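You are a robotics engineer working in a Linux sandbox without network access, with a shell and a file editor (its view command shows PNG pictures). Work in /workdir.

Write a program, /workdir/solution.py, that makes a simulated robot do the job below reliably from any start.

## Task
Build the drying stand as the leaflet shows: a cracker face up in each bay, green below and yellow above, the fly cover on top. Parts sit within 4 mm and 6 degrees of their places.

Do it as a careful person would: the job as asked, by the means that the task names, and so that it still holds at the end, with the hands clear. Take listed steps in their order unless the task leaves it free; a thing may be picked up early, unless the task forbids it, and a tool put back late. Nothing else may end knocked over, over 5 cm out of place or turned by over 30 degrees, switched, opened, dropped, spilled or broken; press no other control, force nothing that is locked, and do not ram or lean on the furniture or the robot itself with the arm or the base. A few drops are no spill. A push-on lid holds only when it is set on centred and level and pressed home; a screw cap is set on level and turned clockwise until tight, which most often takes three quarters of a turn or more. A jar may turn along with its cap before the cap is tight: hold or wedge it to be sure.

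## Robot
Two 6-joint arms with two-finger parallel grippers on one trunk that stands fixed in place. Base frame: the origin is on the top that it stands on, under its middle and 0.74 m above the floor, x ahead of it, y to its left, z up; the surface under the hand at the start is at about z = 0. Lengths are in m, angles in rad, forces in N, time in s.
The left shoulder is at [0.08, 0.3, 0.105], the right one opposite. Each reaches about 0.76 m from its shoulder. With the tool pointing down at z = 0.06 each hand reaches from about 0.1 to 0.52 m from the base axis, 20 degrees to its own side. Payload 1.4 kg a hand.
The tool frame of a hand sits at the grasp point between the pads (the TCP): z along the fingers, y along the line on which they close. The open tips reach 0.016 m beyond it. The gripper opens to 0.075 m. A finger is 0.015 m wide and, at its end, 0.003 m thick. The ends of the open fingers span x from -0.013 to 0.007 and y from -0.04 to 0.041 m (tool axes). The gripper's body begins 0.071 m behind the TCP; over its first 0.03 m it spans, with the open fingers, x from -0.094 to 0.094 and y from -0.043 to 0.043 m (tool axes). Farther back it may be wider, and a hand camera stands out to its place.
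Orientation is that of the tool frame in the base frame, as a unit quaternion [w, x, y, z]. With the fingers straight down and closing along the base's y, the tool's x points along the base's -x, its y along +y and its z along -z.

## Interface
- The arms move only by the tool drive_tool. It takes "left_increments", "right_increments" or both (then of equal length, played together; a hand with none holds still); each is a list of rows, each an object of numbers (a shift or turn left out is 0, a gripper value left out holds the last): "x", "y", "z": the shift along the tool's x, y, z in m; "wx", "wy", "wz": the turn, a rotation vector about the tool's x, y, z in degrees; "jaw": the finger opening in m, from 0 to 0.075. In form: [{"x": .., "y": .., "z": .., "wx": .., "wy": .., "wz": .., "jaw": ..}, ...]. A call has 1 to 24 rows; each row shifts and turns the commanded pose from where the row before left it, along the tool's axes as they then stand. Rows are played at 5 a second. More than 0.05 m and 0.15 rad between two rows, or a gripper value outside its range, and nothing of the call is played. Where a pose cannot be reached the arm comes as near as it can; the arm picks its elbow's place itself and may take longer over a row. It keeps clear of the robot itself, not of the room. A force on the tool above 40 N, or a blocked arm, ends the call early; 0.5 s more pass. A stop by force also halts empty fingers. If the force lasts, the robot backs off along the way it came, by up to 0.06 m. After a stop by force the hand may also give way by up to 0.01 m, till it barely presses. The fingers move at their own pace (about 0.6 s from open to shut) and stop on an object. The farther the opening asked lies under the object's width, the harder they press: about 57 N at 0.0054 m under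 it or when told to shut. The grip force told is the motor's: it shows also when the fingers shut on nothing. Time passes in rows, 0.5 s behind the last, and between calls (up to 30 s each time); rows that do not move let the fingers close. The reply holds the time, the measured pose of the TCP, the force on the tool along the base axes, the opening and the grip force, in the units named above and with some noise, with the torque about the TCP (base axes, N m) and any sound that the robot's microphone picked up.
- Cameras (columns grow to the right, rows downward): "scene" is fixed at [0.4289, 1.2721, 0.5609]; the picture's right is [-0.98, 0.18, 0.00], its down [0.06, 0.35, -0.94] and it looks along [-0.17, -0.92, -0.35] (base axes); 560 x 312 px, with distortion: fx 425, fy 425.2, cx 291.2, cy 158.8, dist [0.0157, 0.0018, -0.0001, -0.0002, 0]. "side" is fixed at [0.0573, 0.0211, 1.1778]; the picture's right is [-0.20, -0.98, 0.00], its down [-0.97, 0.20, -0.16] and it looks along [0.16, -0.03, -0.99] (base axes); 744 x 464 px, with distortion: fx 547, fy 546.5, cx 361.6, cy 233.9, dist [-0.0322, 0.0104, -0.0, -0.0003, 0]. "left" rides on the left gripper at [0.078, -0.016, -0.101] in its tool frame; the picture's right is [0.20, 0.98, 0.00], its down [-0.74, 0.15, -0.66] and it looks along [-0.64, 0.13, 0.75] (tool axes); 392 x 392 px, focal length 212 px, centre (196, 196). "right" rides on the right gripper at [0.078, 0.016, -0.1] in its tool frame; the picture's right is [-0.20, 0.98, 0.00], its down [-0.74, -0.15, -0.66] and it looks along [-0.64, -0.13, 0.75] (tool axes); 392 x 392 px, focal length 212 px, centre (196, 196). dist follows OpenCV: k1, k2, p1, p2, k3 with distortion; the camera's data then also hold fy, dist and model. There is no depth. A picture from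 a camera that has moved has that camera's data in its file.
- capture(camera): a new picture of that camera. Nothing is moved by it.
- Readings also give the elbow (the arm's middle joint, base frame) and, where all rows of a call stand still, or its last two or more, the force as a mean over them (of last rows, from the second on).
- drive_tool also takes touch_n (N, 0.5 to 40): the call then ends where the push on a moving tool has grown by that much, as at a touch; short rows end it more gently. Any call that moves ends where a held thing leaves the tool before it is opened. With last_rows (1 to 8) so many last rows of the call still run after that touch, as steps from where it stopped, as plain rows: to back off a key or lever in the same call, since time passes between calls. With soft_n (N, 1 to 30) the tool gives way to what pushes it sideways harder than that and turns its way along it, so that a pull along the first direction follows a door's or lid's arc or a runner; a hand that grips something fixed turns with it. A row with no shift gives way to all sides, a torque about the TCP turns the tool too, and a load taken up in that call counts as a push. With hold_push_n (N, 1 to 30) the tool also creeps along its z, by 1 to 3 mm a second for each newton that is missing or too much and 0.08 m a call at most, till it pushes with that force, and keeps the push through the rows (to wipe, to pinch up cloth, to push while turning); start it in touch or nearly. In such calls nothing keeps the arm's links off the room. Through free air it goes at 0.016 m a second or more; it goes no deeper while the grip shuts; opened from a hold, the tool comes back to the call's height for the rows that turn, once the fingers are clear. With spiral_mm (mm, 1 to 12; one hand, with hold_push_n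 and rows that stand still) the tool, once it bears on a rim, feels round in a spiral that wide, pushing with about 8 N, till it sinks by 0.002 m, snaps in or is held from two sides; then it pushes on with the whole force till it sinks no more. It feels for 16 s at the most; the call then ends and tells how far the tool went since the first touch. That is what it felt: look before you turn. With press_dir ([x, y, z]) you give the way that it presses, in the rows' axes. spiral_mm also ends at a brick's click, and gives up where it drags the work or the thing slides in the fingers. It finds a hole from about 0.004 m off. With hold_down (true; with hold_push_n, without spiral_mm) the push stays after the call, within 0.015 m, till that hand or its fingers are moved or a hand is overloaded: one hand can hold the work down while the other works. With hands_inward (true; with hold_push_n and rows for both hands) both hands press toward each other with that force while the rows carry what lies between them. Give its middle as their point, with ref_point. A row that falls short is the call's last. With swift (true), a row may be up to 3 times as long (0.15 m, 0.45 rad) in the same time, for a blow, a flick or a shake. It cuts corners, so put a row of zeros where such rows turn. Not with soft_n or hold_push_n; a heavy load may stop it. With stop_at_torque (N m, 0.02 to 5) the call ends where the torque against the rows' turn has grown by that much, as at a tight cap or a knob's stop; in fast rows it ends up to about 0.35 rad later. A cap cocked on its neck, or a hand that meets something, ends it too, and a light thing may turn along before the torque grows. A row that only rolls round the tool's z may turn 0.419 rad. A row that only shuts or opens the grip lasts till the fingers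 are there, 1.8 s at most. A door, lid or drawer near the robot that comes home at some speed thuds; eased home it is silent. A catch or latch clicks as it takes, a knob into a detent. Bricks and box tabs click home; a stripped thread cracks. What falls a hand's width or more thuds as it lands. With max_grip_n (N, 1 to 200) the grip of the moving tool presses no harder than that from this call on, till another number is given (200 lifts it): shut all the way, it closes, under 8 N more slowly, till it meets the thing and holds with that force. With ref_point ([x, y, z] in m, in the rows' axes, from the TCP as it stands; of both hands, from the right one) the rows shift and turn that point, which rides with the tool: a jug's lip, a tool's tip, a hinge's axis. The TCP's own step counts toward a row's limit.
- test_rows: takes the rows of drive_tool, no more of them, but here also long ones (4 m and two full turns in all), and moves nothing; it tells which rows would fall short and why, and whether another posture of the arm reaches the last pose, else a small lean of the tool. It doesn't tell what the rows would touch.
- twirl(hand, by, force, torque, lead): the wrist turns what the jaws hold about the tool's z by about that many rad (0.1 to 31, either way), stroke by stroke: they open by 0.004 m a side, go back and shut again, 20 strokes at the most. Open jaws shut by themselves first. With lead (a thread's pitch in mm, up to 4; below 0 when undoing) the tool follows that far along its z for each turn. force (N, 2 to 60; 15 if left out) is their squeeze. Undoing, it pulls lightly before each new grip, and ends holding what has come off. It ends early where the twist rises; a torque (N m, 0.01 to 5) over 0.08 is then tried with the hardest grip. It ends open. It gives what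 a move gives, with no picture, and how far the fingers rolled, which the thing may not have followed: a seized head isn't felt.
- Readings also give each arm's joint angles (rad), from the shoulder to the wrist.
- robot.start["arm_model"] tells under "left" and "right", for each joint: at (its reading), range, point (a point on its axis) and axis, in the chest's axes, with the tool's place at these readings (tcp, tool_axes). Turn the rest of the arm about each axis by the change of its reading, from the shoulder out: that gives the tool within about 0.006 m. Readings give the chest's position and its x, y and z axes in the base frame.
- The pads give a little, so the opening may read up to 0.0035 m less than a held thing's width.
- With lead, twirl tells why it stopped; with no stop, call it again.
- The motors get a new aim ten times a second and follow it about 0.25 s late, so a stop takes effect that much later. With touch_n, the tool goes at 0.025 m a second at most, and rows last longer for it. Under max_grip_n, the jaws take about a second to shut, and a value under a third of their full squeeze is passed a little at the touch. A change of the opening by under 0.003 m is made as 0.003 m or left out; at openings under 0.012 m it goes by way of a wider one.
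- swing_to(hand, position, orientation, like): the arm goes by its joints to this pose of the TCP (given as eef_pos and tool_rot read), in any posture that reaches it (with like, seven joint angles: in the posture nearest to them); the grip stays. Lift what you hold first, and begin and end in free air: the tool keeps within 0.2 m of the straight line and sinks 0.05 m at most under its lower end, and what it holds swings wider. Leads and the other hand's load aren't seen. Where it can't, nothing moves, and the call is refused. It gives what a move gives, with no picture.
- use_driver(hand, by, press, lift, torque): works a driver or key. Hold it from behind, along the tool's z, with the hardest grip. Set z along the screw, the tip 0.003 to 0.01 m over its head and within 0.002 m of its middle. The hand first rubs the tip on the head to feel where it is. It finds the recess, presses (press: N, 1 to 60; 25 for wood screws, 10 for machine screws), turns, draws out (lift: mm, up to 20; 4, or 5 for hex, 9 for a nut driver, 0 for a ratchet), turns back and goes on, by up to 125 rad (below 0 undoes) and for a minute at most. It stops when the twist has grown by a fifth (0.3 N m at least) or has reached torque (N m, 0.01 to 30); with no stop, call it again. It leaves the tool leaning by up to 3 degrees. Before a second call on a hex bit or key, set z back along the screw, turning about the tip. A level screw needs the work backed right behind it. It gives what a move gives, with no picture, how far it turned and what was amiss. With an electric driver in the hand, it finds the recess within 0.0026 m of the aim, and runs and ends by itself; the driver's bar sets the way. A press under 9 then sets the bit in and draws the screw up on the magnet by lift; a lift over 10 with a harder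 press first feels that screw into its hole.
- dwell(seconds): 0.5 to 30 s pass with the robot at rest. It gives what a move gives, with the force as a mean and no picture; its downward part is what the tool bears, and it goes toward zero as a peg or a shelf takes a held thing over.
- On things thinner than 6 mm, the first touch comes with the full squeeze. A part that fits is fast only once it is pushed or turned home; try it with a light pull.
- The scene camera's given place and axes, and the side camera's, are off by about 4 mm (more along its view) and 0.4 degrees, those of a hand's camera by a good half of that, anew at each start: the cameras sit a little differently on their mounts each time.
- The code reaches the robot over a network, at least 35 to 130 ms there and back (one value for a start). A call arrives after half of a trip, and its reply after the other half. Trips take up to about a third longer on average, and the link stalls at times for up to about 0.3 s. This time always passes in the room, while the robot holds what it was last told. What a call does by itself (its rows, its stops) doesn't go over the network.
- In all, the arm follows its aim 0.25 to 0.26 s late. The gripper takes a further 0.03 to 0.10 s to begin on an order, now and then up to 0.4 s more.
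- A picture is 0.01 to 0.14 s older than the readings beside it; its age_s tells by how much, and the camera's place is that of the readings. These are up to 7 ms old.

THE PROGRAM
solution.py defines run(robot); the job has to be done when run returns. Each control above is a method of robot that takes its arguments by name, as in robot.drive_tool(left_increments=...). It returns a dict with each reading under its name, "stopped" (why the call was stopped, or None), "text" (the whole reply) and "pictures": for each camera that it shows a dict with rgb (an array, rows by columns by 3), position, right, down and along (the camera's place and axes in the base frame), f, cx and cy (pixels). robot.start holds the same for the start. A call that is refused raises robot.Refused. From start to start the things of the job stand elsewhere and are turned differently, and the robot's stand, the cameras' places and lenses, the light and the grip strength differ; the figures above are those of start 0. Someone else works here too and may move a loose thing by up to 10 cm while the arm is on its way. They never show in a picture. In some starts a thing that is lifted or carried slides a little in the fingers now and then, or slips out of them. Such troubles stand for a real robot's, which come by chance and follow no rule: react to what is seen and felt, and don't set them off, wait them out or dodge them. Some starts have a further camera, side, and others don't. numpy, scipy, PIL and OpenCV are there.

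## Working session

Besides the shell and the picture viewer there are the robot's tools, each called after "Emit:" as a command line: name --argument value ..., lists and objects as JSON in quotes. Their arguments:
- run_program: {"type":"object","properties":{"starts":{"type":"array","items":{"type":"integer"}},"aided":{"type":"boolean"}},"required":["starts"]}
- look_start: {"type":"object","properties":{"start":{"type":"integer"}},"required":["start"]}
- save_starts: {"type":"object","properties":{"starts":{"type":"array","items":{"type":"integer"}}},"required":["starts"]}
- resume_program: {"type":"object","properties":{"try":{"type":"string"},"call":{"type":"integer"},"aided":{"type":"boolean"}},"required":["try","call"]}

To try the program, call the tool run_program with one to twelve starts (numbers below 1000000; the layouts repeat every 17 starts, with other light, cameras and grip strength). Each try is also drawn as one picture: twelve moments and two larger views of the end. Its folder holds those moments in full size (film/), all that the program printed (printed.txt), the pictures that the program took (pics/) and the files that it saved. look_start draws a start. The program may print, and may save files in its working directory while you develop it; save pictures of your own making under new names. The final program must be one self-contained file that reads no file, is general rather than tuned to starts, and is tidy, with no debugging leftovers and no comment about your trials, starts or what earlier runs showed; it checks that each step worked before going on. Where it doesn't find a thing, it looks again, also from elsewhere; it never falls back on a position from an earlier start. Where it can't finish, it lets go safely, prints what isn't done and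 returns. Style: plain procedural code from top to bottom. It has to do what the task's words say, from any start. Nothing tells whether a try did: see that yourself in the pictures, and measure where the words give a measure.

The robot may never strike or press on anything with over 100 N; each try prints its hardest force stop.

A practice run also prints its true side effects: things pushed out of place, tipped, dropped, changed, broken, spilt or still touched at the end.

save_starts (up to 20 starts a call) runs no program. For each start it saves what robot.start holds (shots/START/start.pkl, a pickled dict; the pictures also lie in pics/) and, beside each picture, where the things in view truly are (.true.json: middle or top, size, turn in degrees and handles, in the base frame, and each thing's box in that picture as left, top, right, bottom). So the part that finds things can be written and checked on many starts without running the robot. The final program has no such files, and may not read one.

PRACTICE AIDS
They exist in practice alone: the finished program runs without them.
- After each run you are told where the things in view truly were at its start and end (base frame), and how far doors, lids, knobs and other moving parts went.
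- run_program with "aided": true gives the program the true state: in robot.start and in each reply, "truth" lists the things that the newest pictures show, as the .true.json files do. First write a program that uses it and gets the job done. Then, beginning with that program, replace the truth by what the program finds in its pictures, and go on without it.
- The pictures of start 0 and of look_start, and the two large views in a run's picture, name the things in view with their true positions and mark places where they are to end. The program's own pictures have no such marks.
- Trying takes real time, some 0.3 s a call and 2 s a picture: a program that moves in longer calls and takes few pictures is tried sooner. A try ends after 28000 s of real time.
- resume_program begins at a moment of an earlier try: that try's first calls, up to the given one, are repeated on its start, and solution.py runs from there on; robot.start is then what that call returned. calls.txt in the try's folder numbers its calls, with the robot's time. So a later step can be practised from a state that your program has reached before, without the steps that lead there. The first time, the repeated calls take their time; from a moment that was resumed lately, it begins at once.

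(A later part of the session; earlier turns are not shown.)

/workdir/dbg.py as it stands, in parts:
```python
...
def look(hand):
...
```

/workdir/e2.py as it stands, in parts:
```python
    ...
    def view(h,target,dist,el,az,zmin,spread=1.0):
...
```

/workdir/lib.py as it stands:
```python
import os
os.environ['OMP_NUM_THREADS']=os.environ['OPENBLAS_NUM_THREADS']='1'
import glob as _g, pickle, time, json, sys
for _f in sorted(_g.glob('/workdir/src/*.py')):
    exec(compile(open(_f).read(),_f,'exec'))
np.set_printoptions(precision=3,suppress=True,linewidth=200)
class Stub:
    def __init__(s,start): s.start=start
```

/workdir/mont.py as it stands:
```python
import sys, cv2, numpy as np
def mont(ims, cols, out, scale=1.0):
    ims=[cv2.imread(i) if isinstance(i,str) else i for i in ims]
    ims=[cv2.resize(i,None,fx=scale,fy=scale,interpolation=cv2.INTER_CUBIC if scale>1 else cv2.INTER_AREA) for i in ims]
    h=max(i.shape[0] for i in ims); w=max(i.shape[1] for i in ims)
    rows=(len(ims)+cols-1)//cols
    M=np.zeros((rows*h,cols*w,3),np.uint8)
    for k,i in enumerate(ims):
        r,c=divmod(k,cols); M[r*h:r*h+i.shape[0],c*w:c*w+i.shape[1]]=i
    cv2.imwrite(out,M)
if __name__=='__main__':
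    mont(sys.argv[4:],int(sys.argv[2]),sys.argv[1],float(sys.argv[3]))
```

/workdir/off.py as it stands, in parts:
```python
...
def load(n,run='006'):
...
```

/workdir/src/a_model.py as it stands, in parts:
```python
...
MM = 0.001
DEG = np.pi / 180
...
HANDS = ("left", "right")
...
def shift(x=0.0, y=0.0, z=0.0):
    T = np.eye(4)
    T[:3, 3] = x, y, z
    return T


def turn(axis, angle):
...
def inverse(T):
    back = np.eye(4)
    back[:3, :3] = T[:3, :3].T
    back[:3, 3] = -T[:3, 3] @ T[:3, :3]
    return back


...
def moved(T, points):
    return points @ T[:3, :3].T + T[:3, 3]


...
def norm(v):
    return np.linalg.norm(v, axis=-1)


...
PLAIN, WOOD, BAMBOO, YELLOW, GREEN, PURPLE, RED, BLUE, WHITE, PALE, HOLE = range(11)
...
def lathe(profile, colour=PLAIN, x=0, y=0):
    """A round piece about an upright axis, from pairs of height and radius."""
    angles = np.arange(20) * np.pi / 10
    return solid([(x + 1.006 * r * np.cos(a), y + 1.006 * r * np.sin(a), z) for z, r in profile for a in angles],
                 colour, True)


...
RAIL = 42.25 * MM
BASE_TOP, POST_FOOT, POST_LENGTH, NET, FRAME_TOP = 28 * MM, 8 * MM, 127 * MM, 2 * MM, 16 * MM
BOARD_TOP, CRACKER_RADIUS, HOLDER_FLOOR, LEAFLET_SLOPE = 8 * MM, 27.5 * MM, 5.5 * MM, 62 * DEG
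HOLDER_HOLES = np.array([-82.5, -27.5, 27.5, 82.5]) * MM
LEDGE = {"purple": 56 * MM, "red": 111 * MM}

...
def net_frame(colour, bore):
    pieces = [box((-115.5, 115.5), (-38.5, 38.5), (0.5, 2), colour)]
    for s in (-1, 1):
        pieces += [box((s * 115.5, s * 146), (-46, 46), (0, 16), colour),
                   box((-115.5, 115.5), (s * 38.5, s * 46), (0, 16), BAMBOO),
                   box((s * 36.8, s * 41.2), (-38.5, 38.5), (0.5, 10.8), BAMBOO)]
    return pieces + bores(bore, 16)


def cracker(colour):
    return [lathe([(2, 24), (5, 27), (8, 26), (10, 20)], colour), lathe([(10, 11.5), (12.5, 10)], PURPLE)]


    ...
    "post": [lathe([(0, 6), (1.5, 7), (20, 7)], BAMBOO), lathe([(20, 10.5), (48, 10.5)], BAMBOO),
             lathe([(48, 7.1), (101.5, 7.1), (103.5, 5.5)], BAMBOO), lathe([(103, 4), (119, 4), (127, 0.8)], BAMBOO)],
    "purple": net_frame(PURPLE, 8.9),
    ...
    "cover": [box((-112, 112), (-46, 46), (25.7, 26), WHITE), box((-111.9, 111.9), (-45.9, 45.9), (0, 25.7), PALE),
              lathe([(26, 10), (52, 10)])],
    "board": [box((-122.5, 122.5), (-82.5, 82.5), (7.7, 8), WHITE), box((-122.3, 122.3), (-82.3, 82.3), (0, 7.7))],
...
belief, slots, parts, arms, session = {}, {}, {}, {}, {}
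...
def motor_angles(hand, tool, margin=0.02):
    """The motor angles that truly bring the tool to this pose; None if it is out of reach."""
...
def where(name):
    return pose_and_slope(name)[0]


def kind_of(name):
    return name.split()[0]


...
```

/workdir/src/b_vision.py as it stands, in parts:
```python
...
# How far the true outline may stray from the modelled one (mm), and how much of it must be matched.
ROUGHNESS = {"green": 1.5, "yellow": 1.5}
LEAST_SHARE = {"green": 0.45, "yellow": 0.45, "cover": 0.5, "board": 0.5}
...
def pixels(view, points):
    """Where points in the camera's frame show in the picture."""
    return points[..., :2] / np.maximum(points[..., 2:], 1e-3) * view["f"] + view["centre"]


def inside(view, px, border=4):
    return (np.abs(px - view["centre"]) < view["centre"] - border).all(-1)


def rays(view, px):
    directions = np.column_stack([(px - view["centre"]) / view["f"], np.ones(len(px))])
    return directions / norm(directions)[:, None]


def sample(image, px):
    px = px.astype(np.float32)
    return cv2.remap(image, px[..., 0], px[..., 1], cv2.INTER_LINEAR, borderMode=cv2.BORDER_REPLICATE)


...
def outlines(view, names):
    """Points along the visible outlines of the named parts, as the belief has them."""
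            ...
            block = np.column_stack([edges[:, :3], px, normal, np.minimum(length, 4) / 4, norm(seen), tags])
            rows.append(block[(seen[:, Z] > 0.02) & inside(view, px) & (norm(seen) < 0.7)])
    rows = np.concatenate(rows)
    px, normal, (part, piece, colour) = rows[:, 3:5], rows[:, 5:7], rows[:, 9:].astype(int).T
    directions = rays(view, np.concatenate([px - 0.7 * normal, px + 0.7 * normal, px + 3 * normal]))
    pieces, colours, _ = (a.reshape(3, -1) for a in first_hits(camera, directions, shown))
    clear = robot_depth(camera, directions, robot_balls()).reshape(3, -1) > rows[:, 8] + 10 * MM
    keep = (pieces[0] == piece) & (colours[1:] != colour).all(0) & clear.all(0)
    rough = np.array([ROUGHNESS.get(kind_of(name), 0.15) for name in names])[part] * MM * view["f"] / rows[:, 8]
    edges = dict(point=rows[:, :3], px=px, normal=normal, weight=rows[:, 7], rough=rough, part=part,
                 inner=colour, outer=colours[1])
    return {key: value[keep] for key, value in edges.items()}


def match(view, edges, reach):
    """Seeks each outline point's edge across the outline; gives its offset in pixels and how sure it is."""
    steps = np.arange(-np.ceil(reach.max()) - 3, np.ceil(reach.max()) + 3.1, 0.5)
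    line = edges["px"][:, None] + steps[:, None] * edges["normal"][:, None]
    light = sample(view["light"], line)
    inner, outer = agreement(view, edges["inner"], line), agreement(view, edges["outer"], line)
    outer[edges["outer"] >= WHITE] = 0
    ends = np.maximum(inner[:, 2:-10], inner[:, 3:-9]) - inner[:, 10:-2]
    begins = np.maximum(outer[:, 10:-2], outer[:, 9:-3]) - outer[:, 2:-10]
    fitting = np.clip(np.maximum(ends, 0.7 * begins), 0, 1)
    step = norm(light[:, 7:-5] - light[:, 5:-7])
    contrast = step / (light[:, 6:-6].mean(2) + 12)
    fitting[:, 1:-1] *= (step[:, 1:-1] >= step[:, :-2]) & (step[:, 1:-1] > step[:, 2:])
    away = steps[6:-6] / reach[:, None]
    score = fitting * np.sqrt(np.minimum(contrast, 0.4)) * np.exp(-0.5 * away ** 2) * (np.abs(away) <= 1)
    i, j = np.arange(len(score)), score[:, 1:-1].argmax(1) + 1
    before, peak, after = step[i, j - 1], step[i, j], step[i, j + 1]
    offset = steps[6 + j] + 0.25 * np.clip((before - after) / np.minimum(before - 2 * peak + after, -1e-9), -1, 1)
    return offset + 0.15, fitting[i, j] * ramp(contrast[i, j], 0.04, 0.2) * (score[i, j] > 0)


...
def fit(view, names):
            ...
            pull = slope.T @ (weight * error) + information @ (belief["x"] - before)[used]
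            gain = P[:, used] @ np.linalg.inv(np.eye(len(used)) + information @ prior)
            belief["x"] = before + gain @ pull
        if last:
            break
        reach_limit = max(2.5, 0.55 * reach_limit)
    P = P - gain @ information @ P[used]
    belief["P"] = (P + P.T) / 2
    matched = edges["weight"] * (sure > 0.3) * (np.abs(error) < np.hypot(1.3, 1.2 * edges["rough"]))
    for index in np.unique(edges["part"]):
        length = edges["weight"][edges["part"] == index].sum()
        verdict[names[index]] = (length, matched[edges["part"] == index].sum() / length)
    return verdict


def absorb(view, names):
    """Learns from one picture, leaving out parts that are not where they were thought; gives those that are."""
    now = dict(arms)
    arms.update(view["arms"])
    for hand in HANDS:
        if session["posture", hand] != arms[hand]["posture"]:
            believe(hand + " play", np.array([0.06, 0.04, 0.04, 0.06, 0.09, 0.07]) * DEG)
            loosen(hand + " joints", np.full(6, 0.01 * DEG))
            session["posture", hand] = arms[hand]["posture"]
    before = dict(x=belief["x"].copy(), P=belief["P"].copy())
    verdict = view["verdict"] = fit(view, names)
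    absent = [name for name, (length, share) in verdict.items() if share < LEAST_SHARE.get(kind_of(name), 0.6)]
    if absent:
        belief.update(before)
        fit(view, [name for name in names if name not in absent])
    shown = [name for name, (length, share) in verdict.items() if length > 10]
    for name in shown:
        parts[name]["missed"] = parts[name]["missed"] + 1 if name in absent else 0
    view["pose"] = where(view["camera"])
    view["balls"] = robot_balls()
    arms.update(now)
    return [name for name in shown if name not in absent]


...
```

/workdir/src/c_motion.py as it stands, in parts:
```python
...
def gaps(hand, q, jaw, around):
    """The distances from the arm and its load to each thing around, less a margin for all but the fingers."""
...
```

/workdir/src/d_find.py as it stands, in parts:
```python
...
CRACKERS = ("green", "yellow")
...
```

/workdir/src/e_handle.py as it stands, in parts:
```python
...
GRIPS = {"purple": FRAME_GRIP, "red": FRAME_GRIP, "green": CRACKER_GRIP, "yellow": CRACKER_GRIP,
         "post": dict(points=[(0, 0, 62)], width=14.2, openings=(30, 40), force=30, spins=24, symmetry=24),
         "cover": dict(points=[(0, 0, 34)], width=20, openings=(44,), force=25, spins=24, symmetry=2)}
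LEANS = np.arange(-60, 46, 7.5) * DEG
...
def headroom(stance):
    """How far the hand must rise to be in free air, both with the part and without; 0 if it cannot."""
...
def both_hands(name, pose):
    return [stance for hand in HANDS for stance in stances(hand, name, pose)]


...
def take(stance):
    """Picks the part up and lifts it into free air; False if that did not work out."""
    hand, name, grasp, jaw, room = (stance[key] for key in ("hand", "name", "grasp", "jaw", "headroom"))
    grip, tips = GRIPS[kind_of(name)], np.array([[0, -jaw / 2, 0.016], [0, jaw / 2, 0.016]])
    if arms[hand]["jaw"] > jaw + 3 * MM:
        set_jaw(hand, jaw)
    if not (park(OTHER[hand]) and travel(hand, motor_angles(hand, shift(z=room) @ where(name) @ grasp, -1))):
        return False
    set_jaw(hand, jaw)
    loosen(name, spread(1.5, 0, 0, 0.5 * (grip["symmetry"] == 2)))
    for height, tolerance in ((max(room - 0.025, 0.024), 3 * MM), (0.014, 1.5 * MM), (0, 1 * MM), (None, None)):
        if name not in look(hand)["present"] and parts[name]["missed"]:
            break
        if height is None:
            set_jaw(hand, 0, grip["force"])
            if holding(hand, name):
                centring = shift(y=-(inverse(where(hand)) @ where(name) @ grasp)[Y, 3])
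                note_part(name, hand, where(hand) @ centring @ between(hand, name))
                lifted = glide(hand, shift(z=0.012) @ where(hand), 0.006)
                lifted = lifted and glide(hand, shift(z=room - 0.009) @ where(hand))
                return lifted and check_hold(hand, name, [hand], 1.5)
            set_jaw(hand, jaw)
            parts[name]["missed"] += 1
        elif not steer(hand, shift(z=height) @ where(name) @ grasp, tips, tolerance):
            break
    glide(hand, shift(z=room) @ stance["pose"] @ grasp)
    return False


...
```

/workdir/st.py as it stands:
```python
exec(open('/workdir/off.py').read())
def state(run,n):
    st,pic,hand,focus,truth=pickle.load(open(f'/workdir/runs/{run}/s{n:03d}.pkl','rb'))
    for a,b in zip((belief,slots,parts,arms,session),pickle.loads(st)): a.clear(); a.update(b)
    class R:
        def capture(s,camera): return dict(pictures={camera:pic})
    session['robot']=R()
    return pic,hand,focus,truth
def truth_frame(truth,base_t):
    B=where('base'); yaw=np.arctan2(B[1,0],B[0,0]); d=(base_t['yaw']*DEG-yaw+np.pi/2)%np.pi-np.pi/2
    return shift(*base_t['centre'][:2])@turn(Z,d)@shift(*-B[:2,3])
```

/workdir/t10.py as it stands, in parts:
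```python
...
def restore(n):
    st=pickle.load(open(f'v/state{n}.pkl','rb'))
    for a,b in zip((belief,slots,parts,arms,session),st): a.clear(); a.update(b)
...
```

View /workdir/v/m.png

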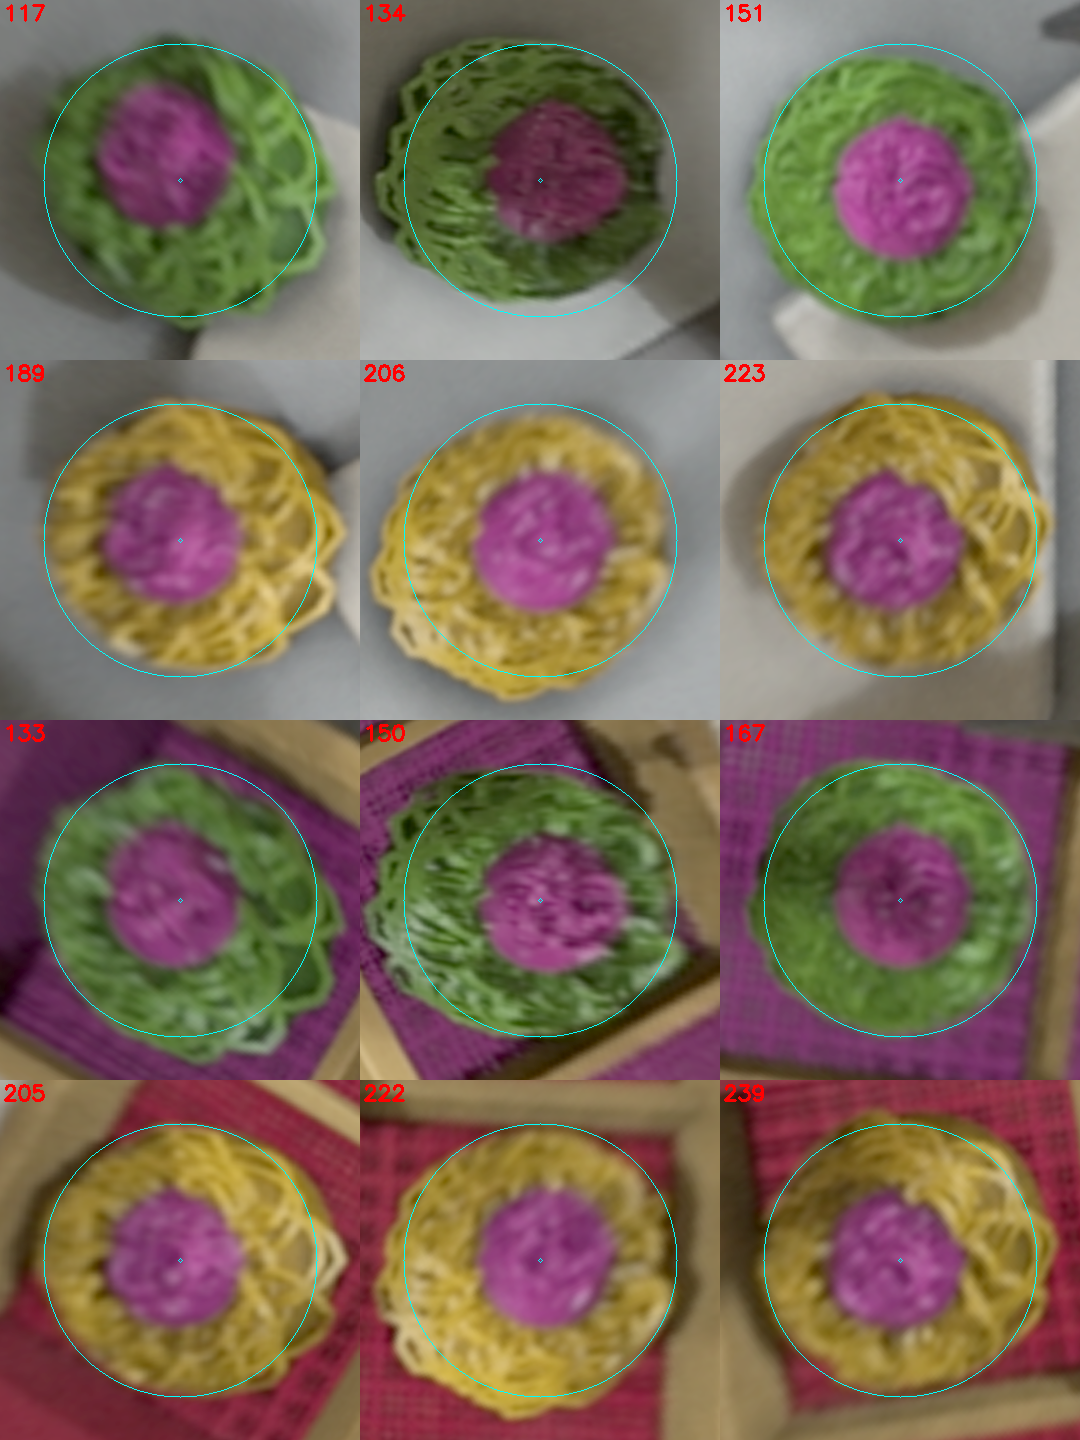

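```bash
cd /workdir && cat > t12.py <<'E'
exec(open('st.py').read())
base_t=dict(centre=[0.327,0.075,0.014],yaw=-88)
obs=[]
for n in list(range(14,60,6))+list(range(100,240)):
    pic,hand,focus,truth=state('007_start0',n); v=look(hand)
    M=truth_frame(truth,base_t); cam=M@v['pose']
    for name in parts:
        if kind_of(name) not in CRACKERS: continue
        T=M@where(name); c=moved(T,np.array([0,0,0.006]))
        ts=[t for t in truth if 'small' in t['name'] and norm(c-t['centre'])<0.008]
        if not ts or norm(c-cam[:3,3])>0.28: continue
        t=ts[0]; P=T.copy(); P[:3,3]+=t['centre']-c
        e=outlines(v,[name]); 
        if ((e['inner']==PURPLE).sum()<18): continue
        # radial scan of the topping
        C=inverse(cam)@P; ctr=pixels(v,moved(C,np.array([0,0,0.011])))
        a=np.arange(24)*np.pi/12; ring=pixels(v,moved(C,np.column_stack([0.013*np.cos(a),0.013*np.sin(a),np.full(24,0.011)])))
        s=np.arange(0.4,1.7,0.02); line=ctr+s[None,:,None]*(ring-ctr)[:,None]
        if not inside(v,line).all(): continue
        rgb=sample(pic['rgb'].astype(np.float32),line); 
        d=(rgb[...,2]-rgb[...,1])/(rgb.sum(-1)+20); mid=(np.median(d[:,:8])+np.median(d[:,-10:]))/2
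        if np.median(d[:,:8])-np.median(d[:,-10:])<0.1: continue
        k=(d>mid).sum(1).clip(0,len(s)-1); px=line[np.arange(24),k]
        R=inverse(C); obs.append(dict(n=n,name=name,eye=R[:3,3],dirs=rays(v,px)@R[:3,:3].T,yaw=t['yaw']*DEG-np.arctan2(P[1,0],P[0,0]),held=parts[name]['on'] in HANDS,hand=hand,on=parts[name]['on']))
pickle.dump(obs,open('v/top.pkl','wb')); print(len(obs))
E
python3 t12.py; cat > t13.py <<'E'
exec(open('lib.py').read())
from scipy.optimize import least_squares
obs=pickle.load(open('v/top.pkl','rb'))
def res(o,p,c):
    r0,z0,r1,z1=p; eye=o['eye']*1000
    out=[]
    for r,z in((r0,z0),(r1,z1)):
        q=eye+o['dirs']*((z-eye[2])/o['dirs'][:,2:]); out.append(norm(q[:,:2]-c)-r)
    return np.minimum(*out)
f=lambda p:np.concatenate([res(o,p,0) for o in obs])
for p0 in([13,10,10,13],[13,9,12,12]):
    s=least_squares(f,p0,loss='soft_l1',f_scale=0.7); print(s.x,np.median(abs(s.fun)))
p=s.x; rows={}
for o in obs:
    s=least_squares(lambda c:res(o,p,c),[0,0],loss='soft_l1',f_scale=0.5); el=np.degrees(np.arcsin(o['eye'][2]/norm(o['eye']))); az=np.arctan2(o['eye'][1],o['eye'][0])
    rows.setdefault((o['name'],str(o['on'])),[]).append([*(turn(Z,-o['yaw'])[:2,:2]@s.x),*(turn(Z,-az)[:2,:2]@s.x),el,np.median(s.fun),np.median(abs(s.fun))])
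for k,v in sorted(rows.items()): v=np.array(v); print(k,len(v),v.mean(0).round(1),v[:,:2].std(0).round(1))
E
python3 t13.py
```

```text
109
[13.354 11.158  8.014 14.831] 0.7853657871461222
[13.354 11.158  8.014 14.831] 0.7853657967947179
('green 0', 'None') 4 [ 1.1 -1.3 -0.9  1.5 34.4 -0.1  0.7] [0.6 0.2]
('green 0', 'purple') 7 [ 0.1  1.   1.   0.1 46.4  0.4  0.5] [0.3 0.3]
('green 0', 'right') 10 [ 1.4  0.3 -1.  -0.2 26.6 -0.4  0.9] [1.4 1.1]
('green 1', 'None') 4 [-0.4  1.5 -0.1 -1.5 68.5  0.5  0.5] [0.1 0. ]
('green 1', 'left') 6 [-0.7 -0.2  0.7 -0.1 63.7  0.4  0.4] [0.2 0.4]
('green 1', 'purple') 1 [-0.4 -0.8  0.7  0.5 69.7  0.6  0.6] [0. 0.]
('green 2', 'None') 4 [-1.8 -3.5 -3.5 -1.6 35.6  0.2  0.7] [0.7 0.4]
('green 2', 'left') 11 [-0.8 -0.7 -0.4  0.  34.5 -0.2  0.7] [0.8 1.2]
('green 2', 'purple') 10 [ 0.2  1.1  0.4 -0.8 28.9  0.1  0.7] [0.5 0.3]
('yellow 0', 'None') 4 [-1.1  1.3  1.7 -0.4 41.4  0.5  0.5] [0.2 0.2]
('yellow 0', 'left') 11 [-0.9  0.3  0.3 -0.6 39.3  0.2  0.6] [0.5 0.5]
('yellow 0', 'red') 3 [-0.2  0.2  0.4 -0.4 43.3  0.4  0.5] [0.4 0.5]
('yellow 1', 'None') 5 [-0.1 -0.4  0.3 -0.4 41.  -0.1  0.6] [0.2 0.2]
('yellow 1', 'left') 6 [-0.4  0.  -0.3 -0.2 36.6 -0.3  0.6] [0.5 0.7]
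('yellow 1', 'red') 1 [ 0.  -1.   0.7 -0.7 48.1  0.   0.4] [0. 0.]
('yellow 2', 'None') 4 [-0.  -0.7  0.  -0.7 41.3  0.2  0.5] [0.5 0.3]
('yellow 2', 'left') 6 [ 0.3 -0.2  0.3 -0.2 36.  -0.2  0.5] [0.7 0.2]
('yellow 2', 'red') 12 [ 0.3 -0.3  0.3 -0.2 44.4 -0.2  0.5] [0.4 0.7]
```

```bash
cd /workdir && python3 mont.py v/m.png 2 0.9 runs/007_start0/o019.jpg runs/007_start0/o014.jpg runs/007_start0/o157.jpg runs/007_start0/o163.jpg
```

```text
(no output)
```

View /workdir/v/m.png

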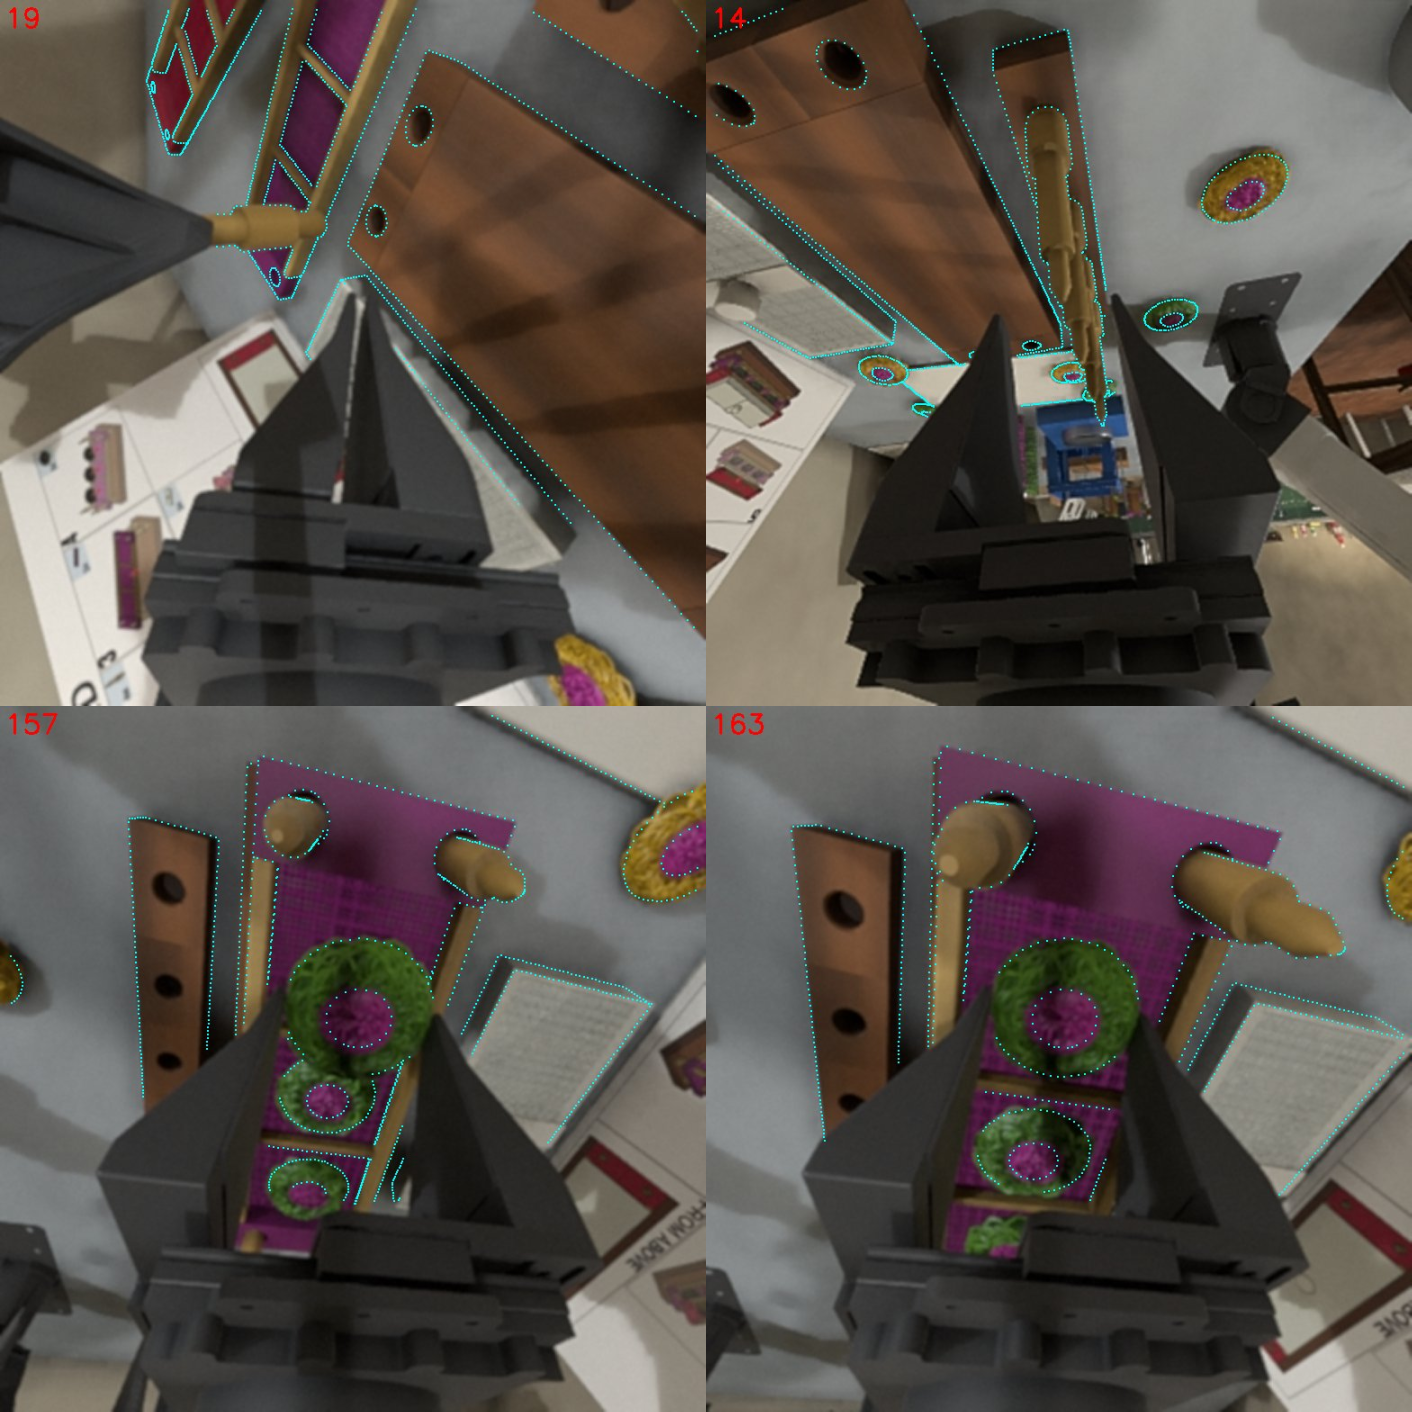

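```bash
cd /workdir && python3 - <<'E'
import re
def sub(f,a,b,n=1):
    s=open(f).read(); assert s.count(a)>=1,(f,a); open(f,'w').write(s.replace(a,b) if n==0 else s.replace(a,b,n))
A='src/a_model.py'; B='src/b_vision.py'; E='src/e_handle.py'
sub(A,'127 * MM, 2 * MM, 16 * MM','127 * MM, 4 * MM, 16 * MM')
sub(A,'"red": 111 * MM','"red": 112 * MM')
sub(A,'(-38.5, 38.5), (0.5, 2), colour)','(-38.5, 38.5), (0.5, 3.5), colour)')
sub(A,'[lathe([(2, 24), (5, 27), (8, 26), (10, 20)], colour), lathe([(10, 11.5), (12.5, 10)], PURPLE)]','[lathe([(2, 24), (5, 27), (8, 26), (11, 18)], colour), lathe([(11, 13.3), (14.8, 8)], PURPLE)]')
sub(A,'lathe([(26, 10), (52, 10)])','lathe([(26, 12), (52, 12)])')
sub(A,'(101.5, 7.1), (103.5, 5.5)','(102, 7.1), (104, 5.5)')
sub(B,'ROUGHNESS = {"green": 1.5, "yellow": 1.5}','ROUGHNESS = np.where(np.isin(np.arange(HOLE + 1), (GREEN, YELLOW)), 2.0, 0.15)')
sub(B,'''    rough = np.array([ROUGHNESS.get(kind_of(name), 0.15) for name in names])[part] * MM * view["f"] / rows[:, 8]''','''    rough = ROUGHNESS[colour] * MM * view["f"] / rows[:, 8]''')
sub(B,'''    fitting = np.clip(np.maximum(ends, 0.7 * begins), 0, 1)''','''    fitting = np.clip(np.maximum(ends, 0.7 * begins), 0.45 * np.isin(edges["inner"], (WHITE, PALE))[:, None], 1)''')
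sub(B,'''    matched = edges["weight"] * (sure > 0.3) * (np.abs(error) < np.hypot(1.3, 1.2 * edges["rough"]))
    for index in np.unique(edges["part"]):
        length = edges["weight"][edges["part"] == index].sum()
''','''    matched = edges["weight"] * (sure > 0.3) * (np.abs(error) < np.hypot(1.3, 1.2 * edges["rough"]))
    lit = sample(view["light"], px[:, None] + np.array([[-2.5], [2.5]]) * edges["normal"][:, None]).max((1, 2)) > 18
    for index in np.unique(edges["part"]):
        length = np.maximum(edges["weight"] * lit, matched)[edges["part"] == index].sum() + 1e-6
''')
sub(B,'''        parts[name]["missed"] = parts[name]["missed"] + 1 if name in absent else 0
''','''        parts[name]["missed"] = (parts[name]["missed"] + (verdict[name][1] < 0.3)) * (name in absent)
''')
sub(E,'width=20, openings=(44,)','width=24, openings=(48,)')
sub(E,'''        if name not in look(hand)["present"] and parts[name]["missed"]:
            break''','''        view = look(hand)
        if name not in view["present"] and view["verdict"].get(name, [0])[0] > 10:
            parts[name]["missed"] += 1
            break''')
E
cat > t14.py <<'E'
exec(open('st.py').read())
base_t=dict(centre=[0.327,0.075,0.014],yaw=-88)
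import collections
S=collections.defaultdict(list)
for n in range(14,250,3):
    pic,hand,focus,truth=state('007_start0',n); v=look(hand)
    for k,(l,s) in v['verdict'].items():
        if l>10: S[kind_of(k)].append((s,l,n))
for k,v in S.items():
    v=np.array(sorted(v)); print(k,len(v),np.percentile(v[:,0],[5,25,50]).round(2),[('%.2f/%d@%d'%tuple(r)) for r in v[:6]])
E
python3 t14.py; cat > t15.py <<'E'
exec(open('t10.py').read().split("if __name__")[0])
for n,name in((2,None),(10,None)):
    restore(n)
    for m in parts:
        if kind_of(m) in GRIPS:
            p=where(m)[:2,3]
            if min(norm(p-[0.137,-0.259]),norm(p-[0.157,0.26]))<0.03:
                st=both_hands(m,where(m)); print(n,m,p,len(st),[(s['hand'][0],round(s['hold'][2]/DEG),s['spin'],round(headroom(s),3)) for s in st][:30])
                for s in st[:3]:
                    for h in (0,0.03,0.06,0.09,0.12):
                        q=motor_angles(s['hand'],shift(z=h)@s['pose']@s['grasp'],0.05); print('   ',h,q,None if q is None else (gaps(s['hand'],q,s['jaw'],s['around'])[-3:], gaps(s['hand'],q,s['jaw'],s['around'])[:-3].min()))
E
python3 t15.py
```

```text
base 72 [0.72 0.89 0.96] ['0.44/106@92', '0.49/114@86', '0.56/47@113', '0.69/45@110', '0.75/42@182', '0.77/55@122']
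holder 61 [0.79 0.91 0.98] ['0.71/50@131', '0.76/34@56', '0.77/26@218', '0.79/64@62', '0.80/32@50', '0.84/96@236']
post 110 [0.6  0.77 0.85] ['0.53/18@44', '0.56/15@122', '0.57/18@50', '0.57/32@248', '0.59/10@206', '0.60/23@158']
board 54 [0.83 0.97 0.99] ['0.61/73@227', '0.79/92@224', '0.80/28@152', '0.85/10@137', '0.89/18@122', '0.91/14@176']
cover 58 [0.49 0.65 0.78] ['0.22/10@209', '0.25/26@80', '0.39/45@83', '0.51/41@101', '0.56/12@113', '0.58/75@143']
green 72 [0.61 0.72 0.83] ['0.27/13@206', '0.57/31@137', '0.57/69@146', '0.60/20@164', '0.62/27@47', '0.63/23@158']
yellow 91 [0.48 0.65 0.75] ['0.40/18@158', '0.42/18@164', '0.46/34@86', '0.46/15@113', '0.47/44@140', '0.50/16@104']
purple 58 [0.8  0.88 0.92] ['0.67/16@209', '0.72/11@53', '0.79/66@242', '0.80/216@146', '0.81/46@224', '0.82/48@35']
red 38 [0.51 0.79 0.89] ['0.45/24@248', '0.51/23@242', '0.51/40@131', '0.59/48@125', '0.59/14@149', '0.59/10@143']
2 post 0 [ 0.146 -0.256] 3 [('r', -7, 18, 0), ('r', 0, 17, 0), ('r', 0, 18, 0)]
    0 [ 0.429 -0.694  2.418  1.326  0.069  0.355] (array([0.442, 0.004, 1.   ]), np.float64(0.007838049577197557))
    0.03 [ 0.426 -0.677  2.293  1.434  0.069  0.353] (array([0.438, 0.011, 1.   ]), np.float64(0.007751470177420072))
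    0.06 None None
    0.09 None None
    0.12 None None
    0 [ 0.273 -0.576  2.394  1.354  0.016  0.463] (array([0.432, 0.004, 1.   ]), np.float64(0.007833609753785487))
    0.03 [ 0.272 -0.571  2.272  1.471  0.016  0.462] (array([0.438, 0.009, 1.   ]), np.float64(0.0077366883504623556))
    0.06 None None
    0.09 None None
    0.12 None None
    0 [ 0.353 -0.552  2.383  1.34   0.014  0.281] (array([0.444, 0.003, 1.   ]), np.float64(0.007841657370032909))
    0.03 [ 0.352 -0.549  2.263  1.458  0.014  0.28 ] (array([0.448, 0.012, 1.   ]), np.float64(0.007755383360886929))
    0.06 None None
    0.09 None None
    0.12 None None
10 yellow 0 [0.146 0.262] 5 [('l', 15, 2, 0), ('l', 22, 2, 0), ('l', 22, 3, 0), ('l', 30, 3, 0), ('l', 38, 3, 0)]
    0 [ 0.061 -0.233  2.535  1.035  0.15  -0.524] (array([0.431, 0.008, 0.047]), np.float64(0.0024005916699447695))
    0.03 [ 0.061 -0.293  2.446  1.184  0.15  -0.524] (array([0.434, 0.005, 0.056]), np.float64(0.005864010504832803))
    0.06 [ 0.062 -0.33   2.346  1.32   0.15  -0.523] (array([0.439, 0.003, 0.075]), np.float64(0.009279148001776136))
    0.09 [ 0.062 -0.348  2.238  1.447  0.15  -0.523] (array([ 0.445, -0.002,  1.   ]), np.float64(0.014742269623726836))
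    0.12 None None
    0 [ 0.111 -0.078  2.481  1.061  0.188 -0.46 ] (array([0.442, 0.015, 0.046]), np.float64(0.002372453529882193))
    0.03 [ 0.111 -0.148  2.404  1.208  0.188 -0.459] (array([0.445, 0.012, 0.053]), np.float64(0.005982988242109872))
    0.06 [ 0.112 -0.197  2.315  1.347  0.188 -0.459] (array([0.45 , 0.005, 0.069]), np.float64(0.008514555092361969))
    0.09 [ 0.112 -0.227  2.215  1.476  0.188 -0.459] (array([ 0.456, -0.002,  1.   ]), np.float64(0.01261679312888821))
    0.12 None None
    0 [ 0.257 -0.138  2.53   1.053  0.227 -0.57 ] (array([0.44 , 0.005, 0.021]), np.float64(0.002372430589339859))
    0.03 [ 0.257 -0.209  2.45   1.205  0.227 -0.57 ] (array([ 0.444, -0.003,  0.034]), np.float64(0.013677643115039512))
    0.06 [ 0.258 -0.257  2.358  1.345  0.227 -0.57 ] (array([ 0.449, -0.005,  0.055]), np.float64(0.01693340823646113))
    0.09 [ 0.258 -0.286  2.256  1.476  0.227 -0.57 ] (array([ 0.455, -0.007,  0.08 ]), np.float64(0.022256405160063664))
    0.12 None None
```

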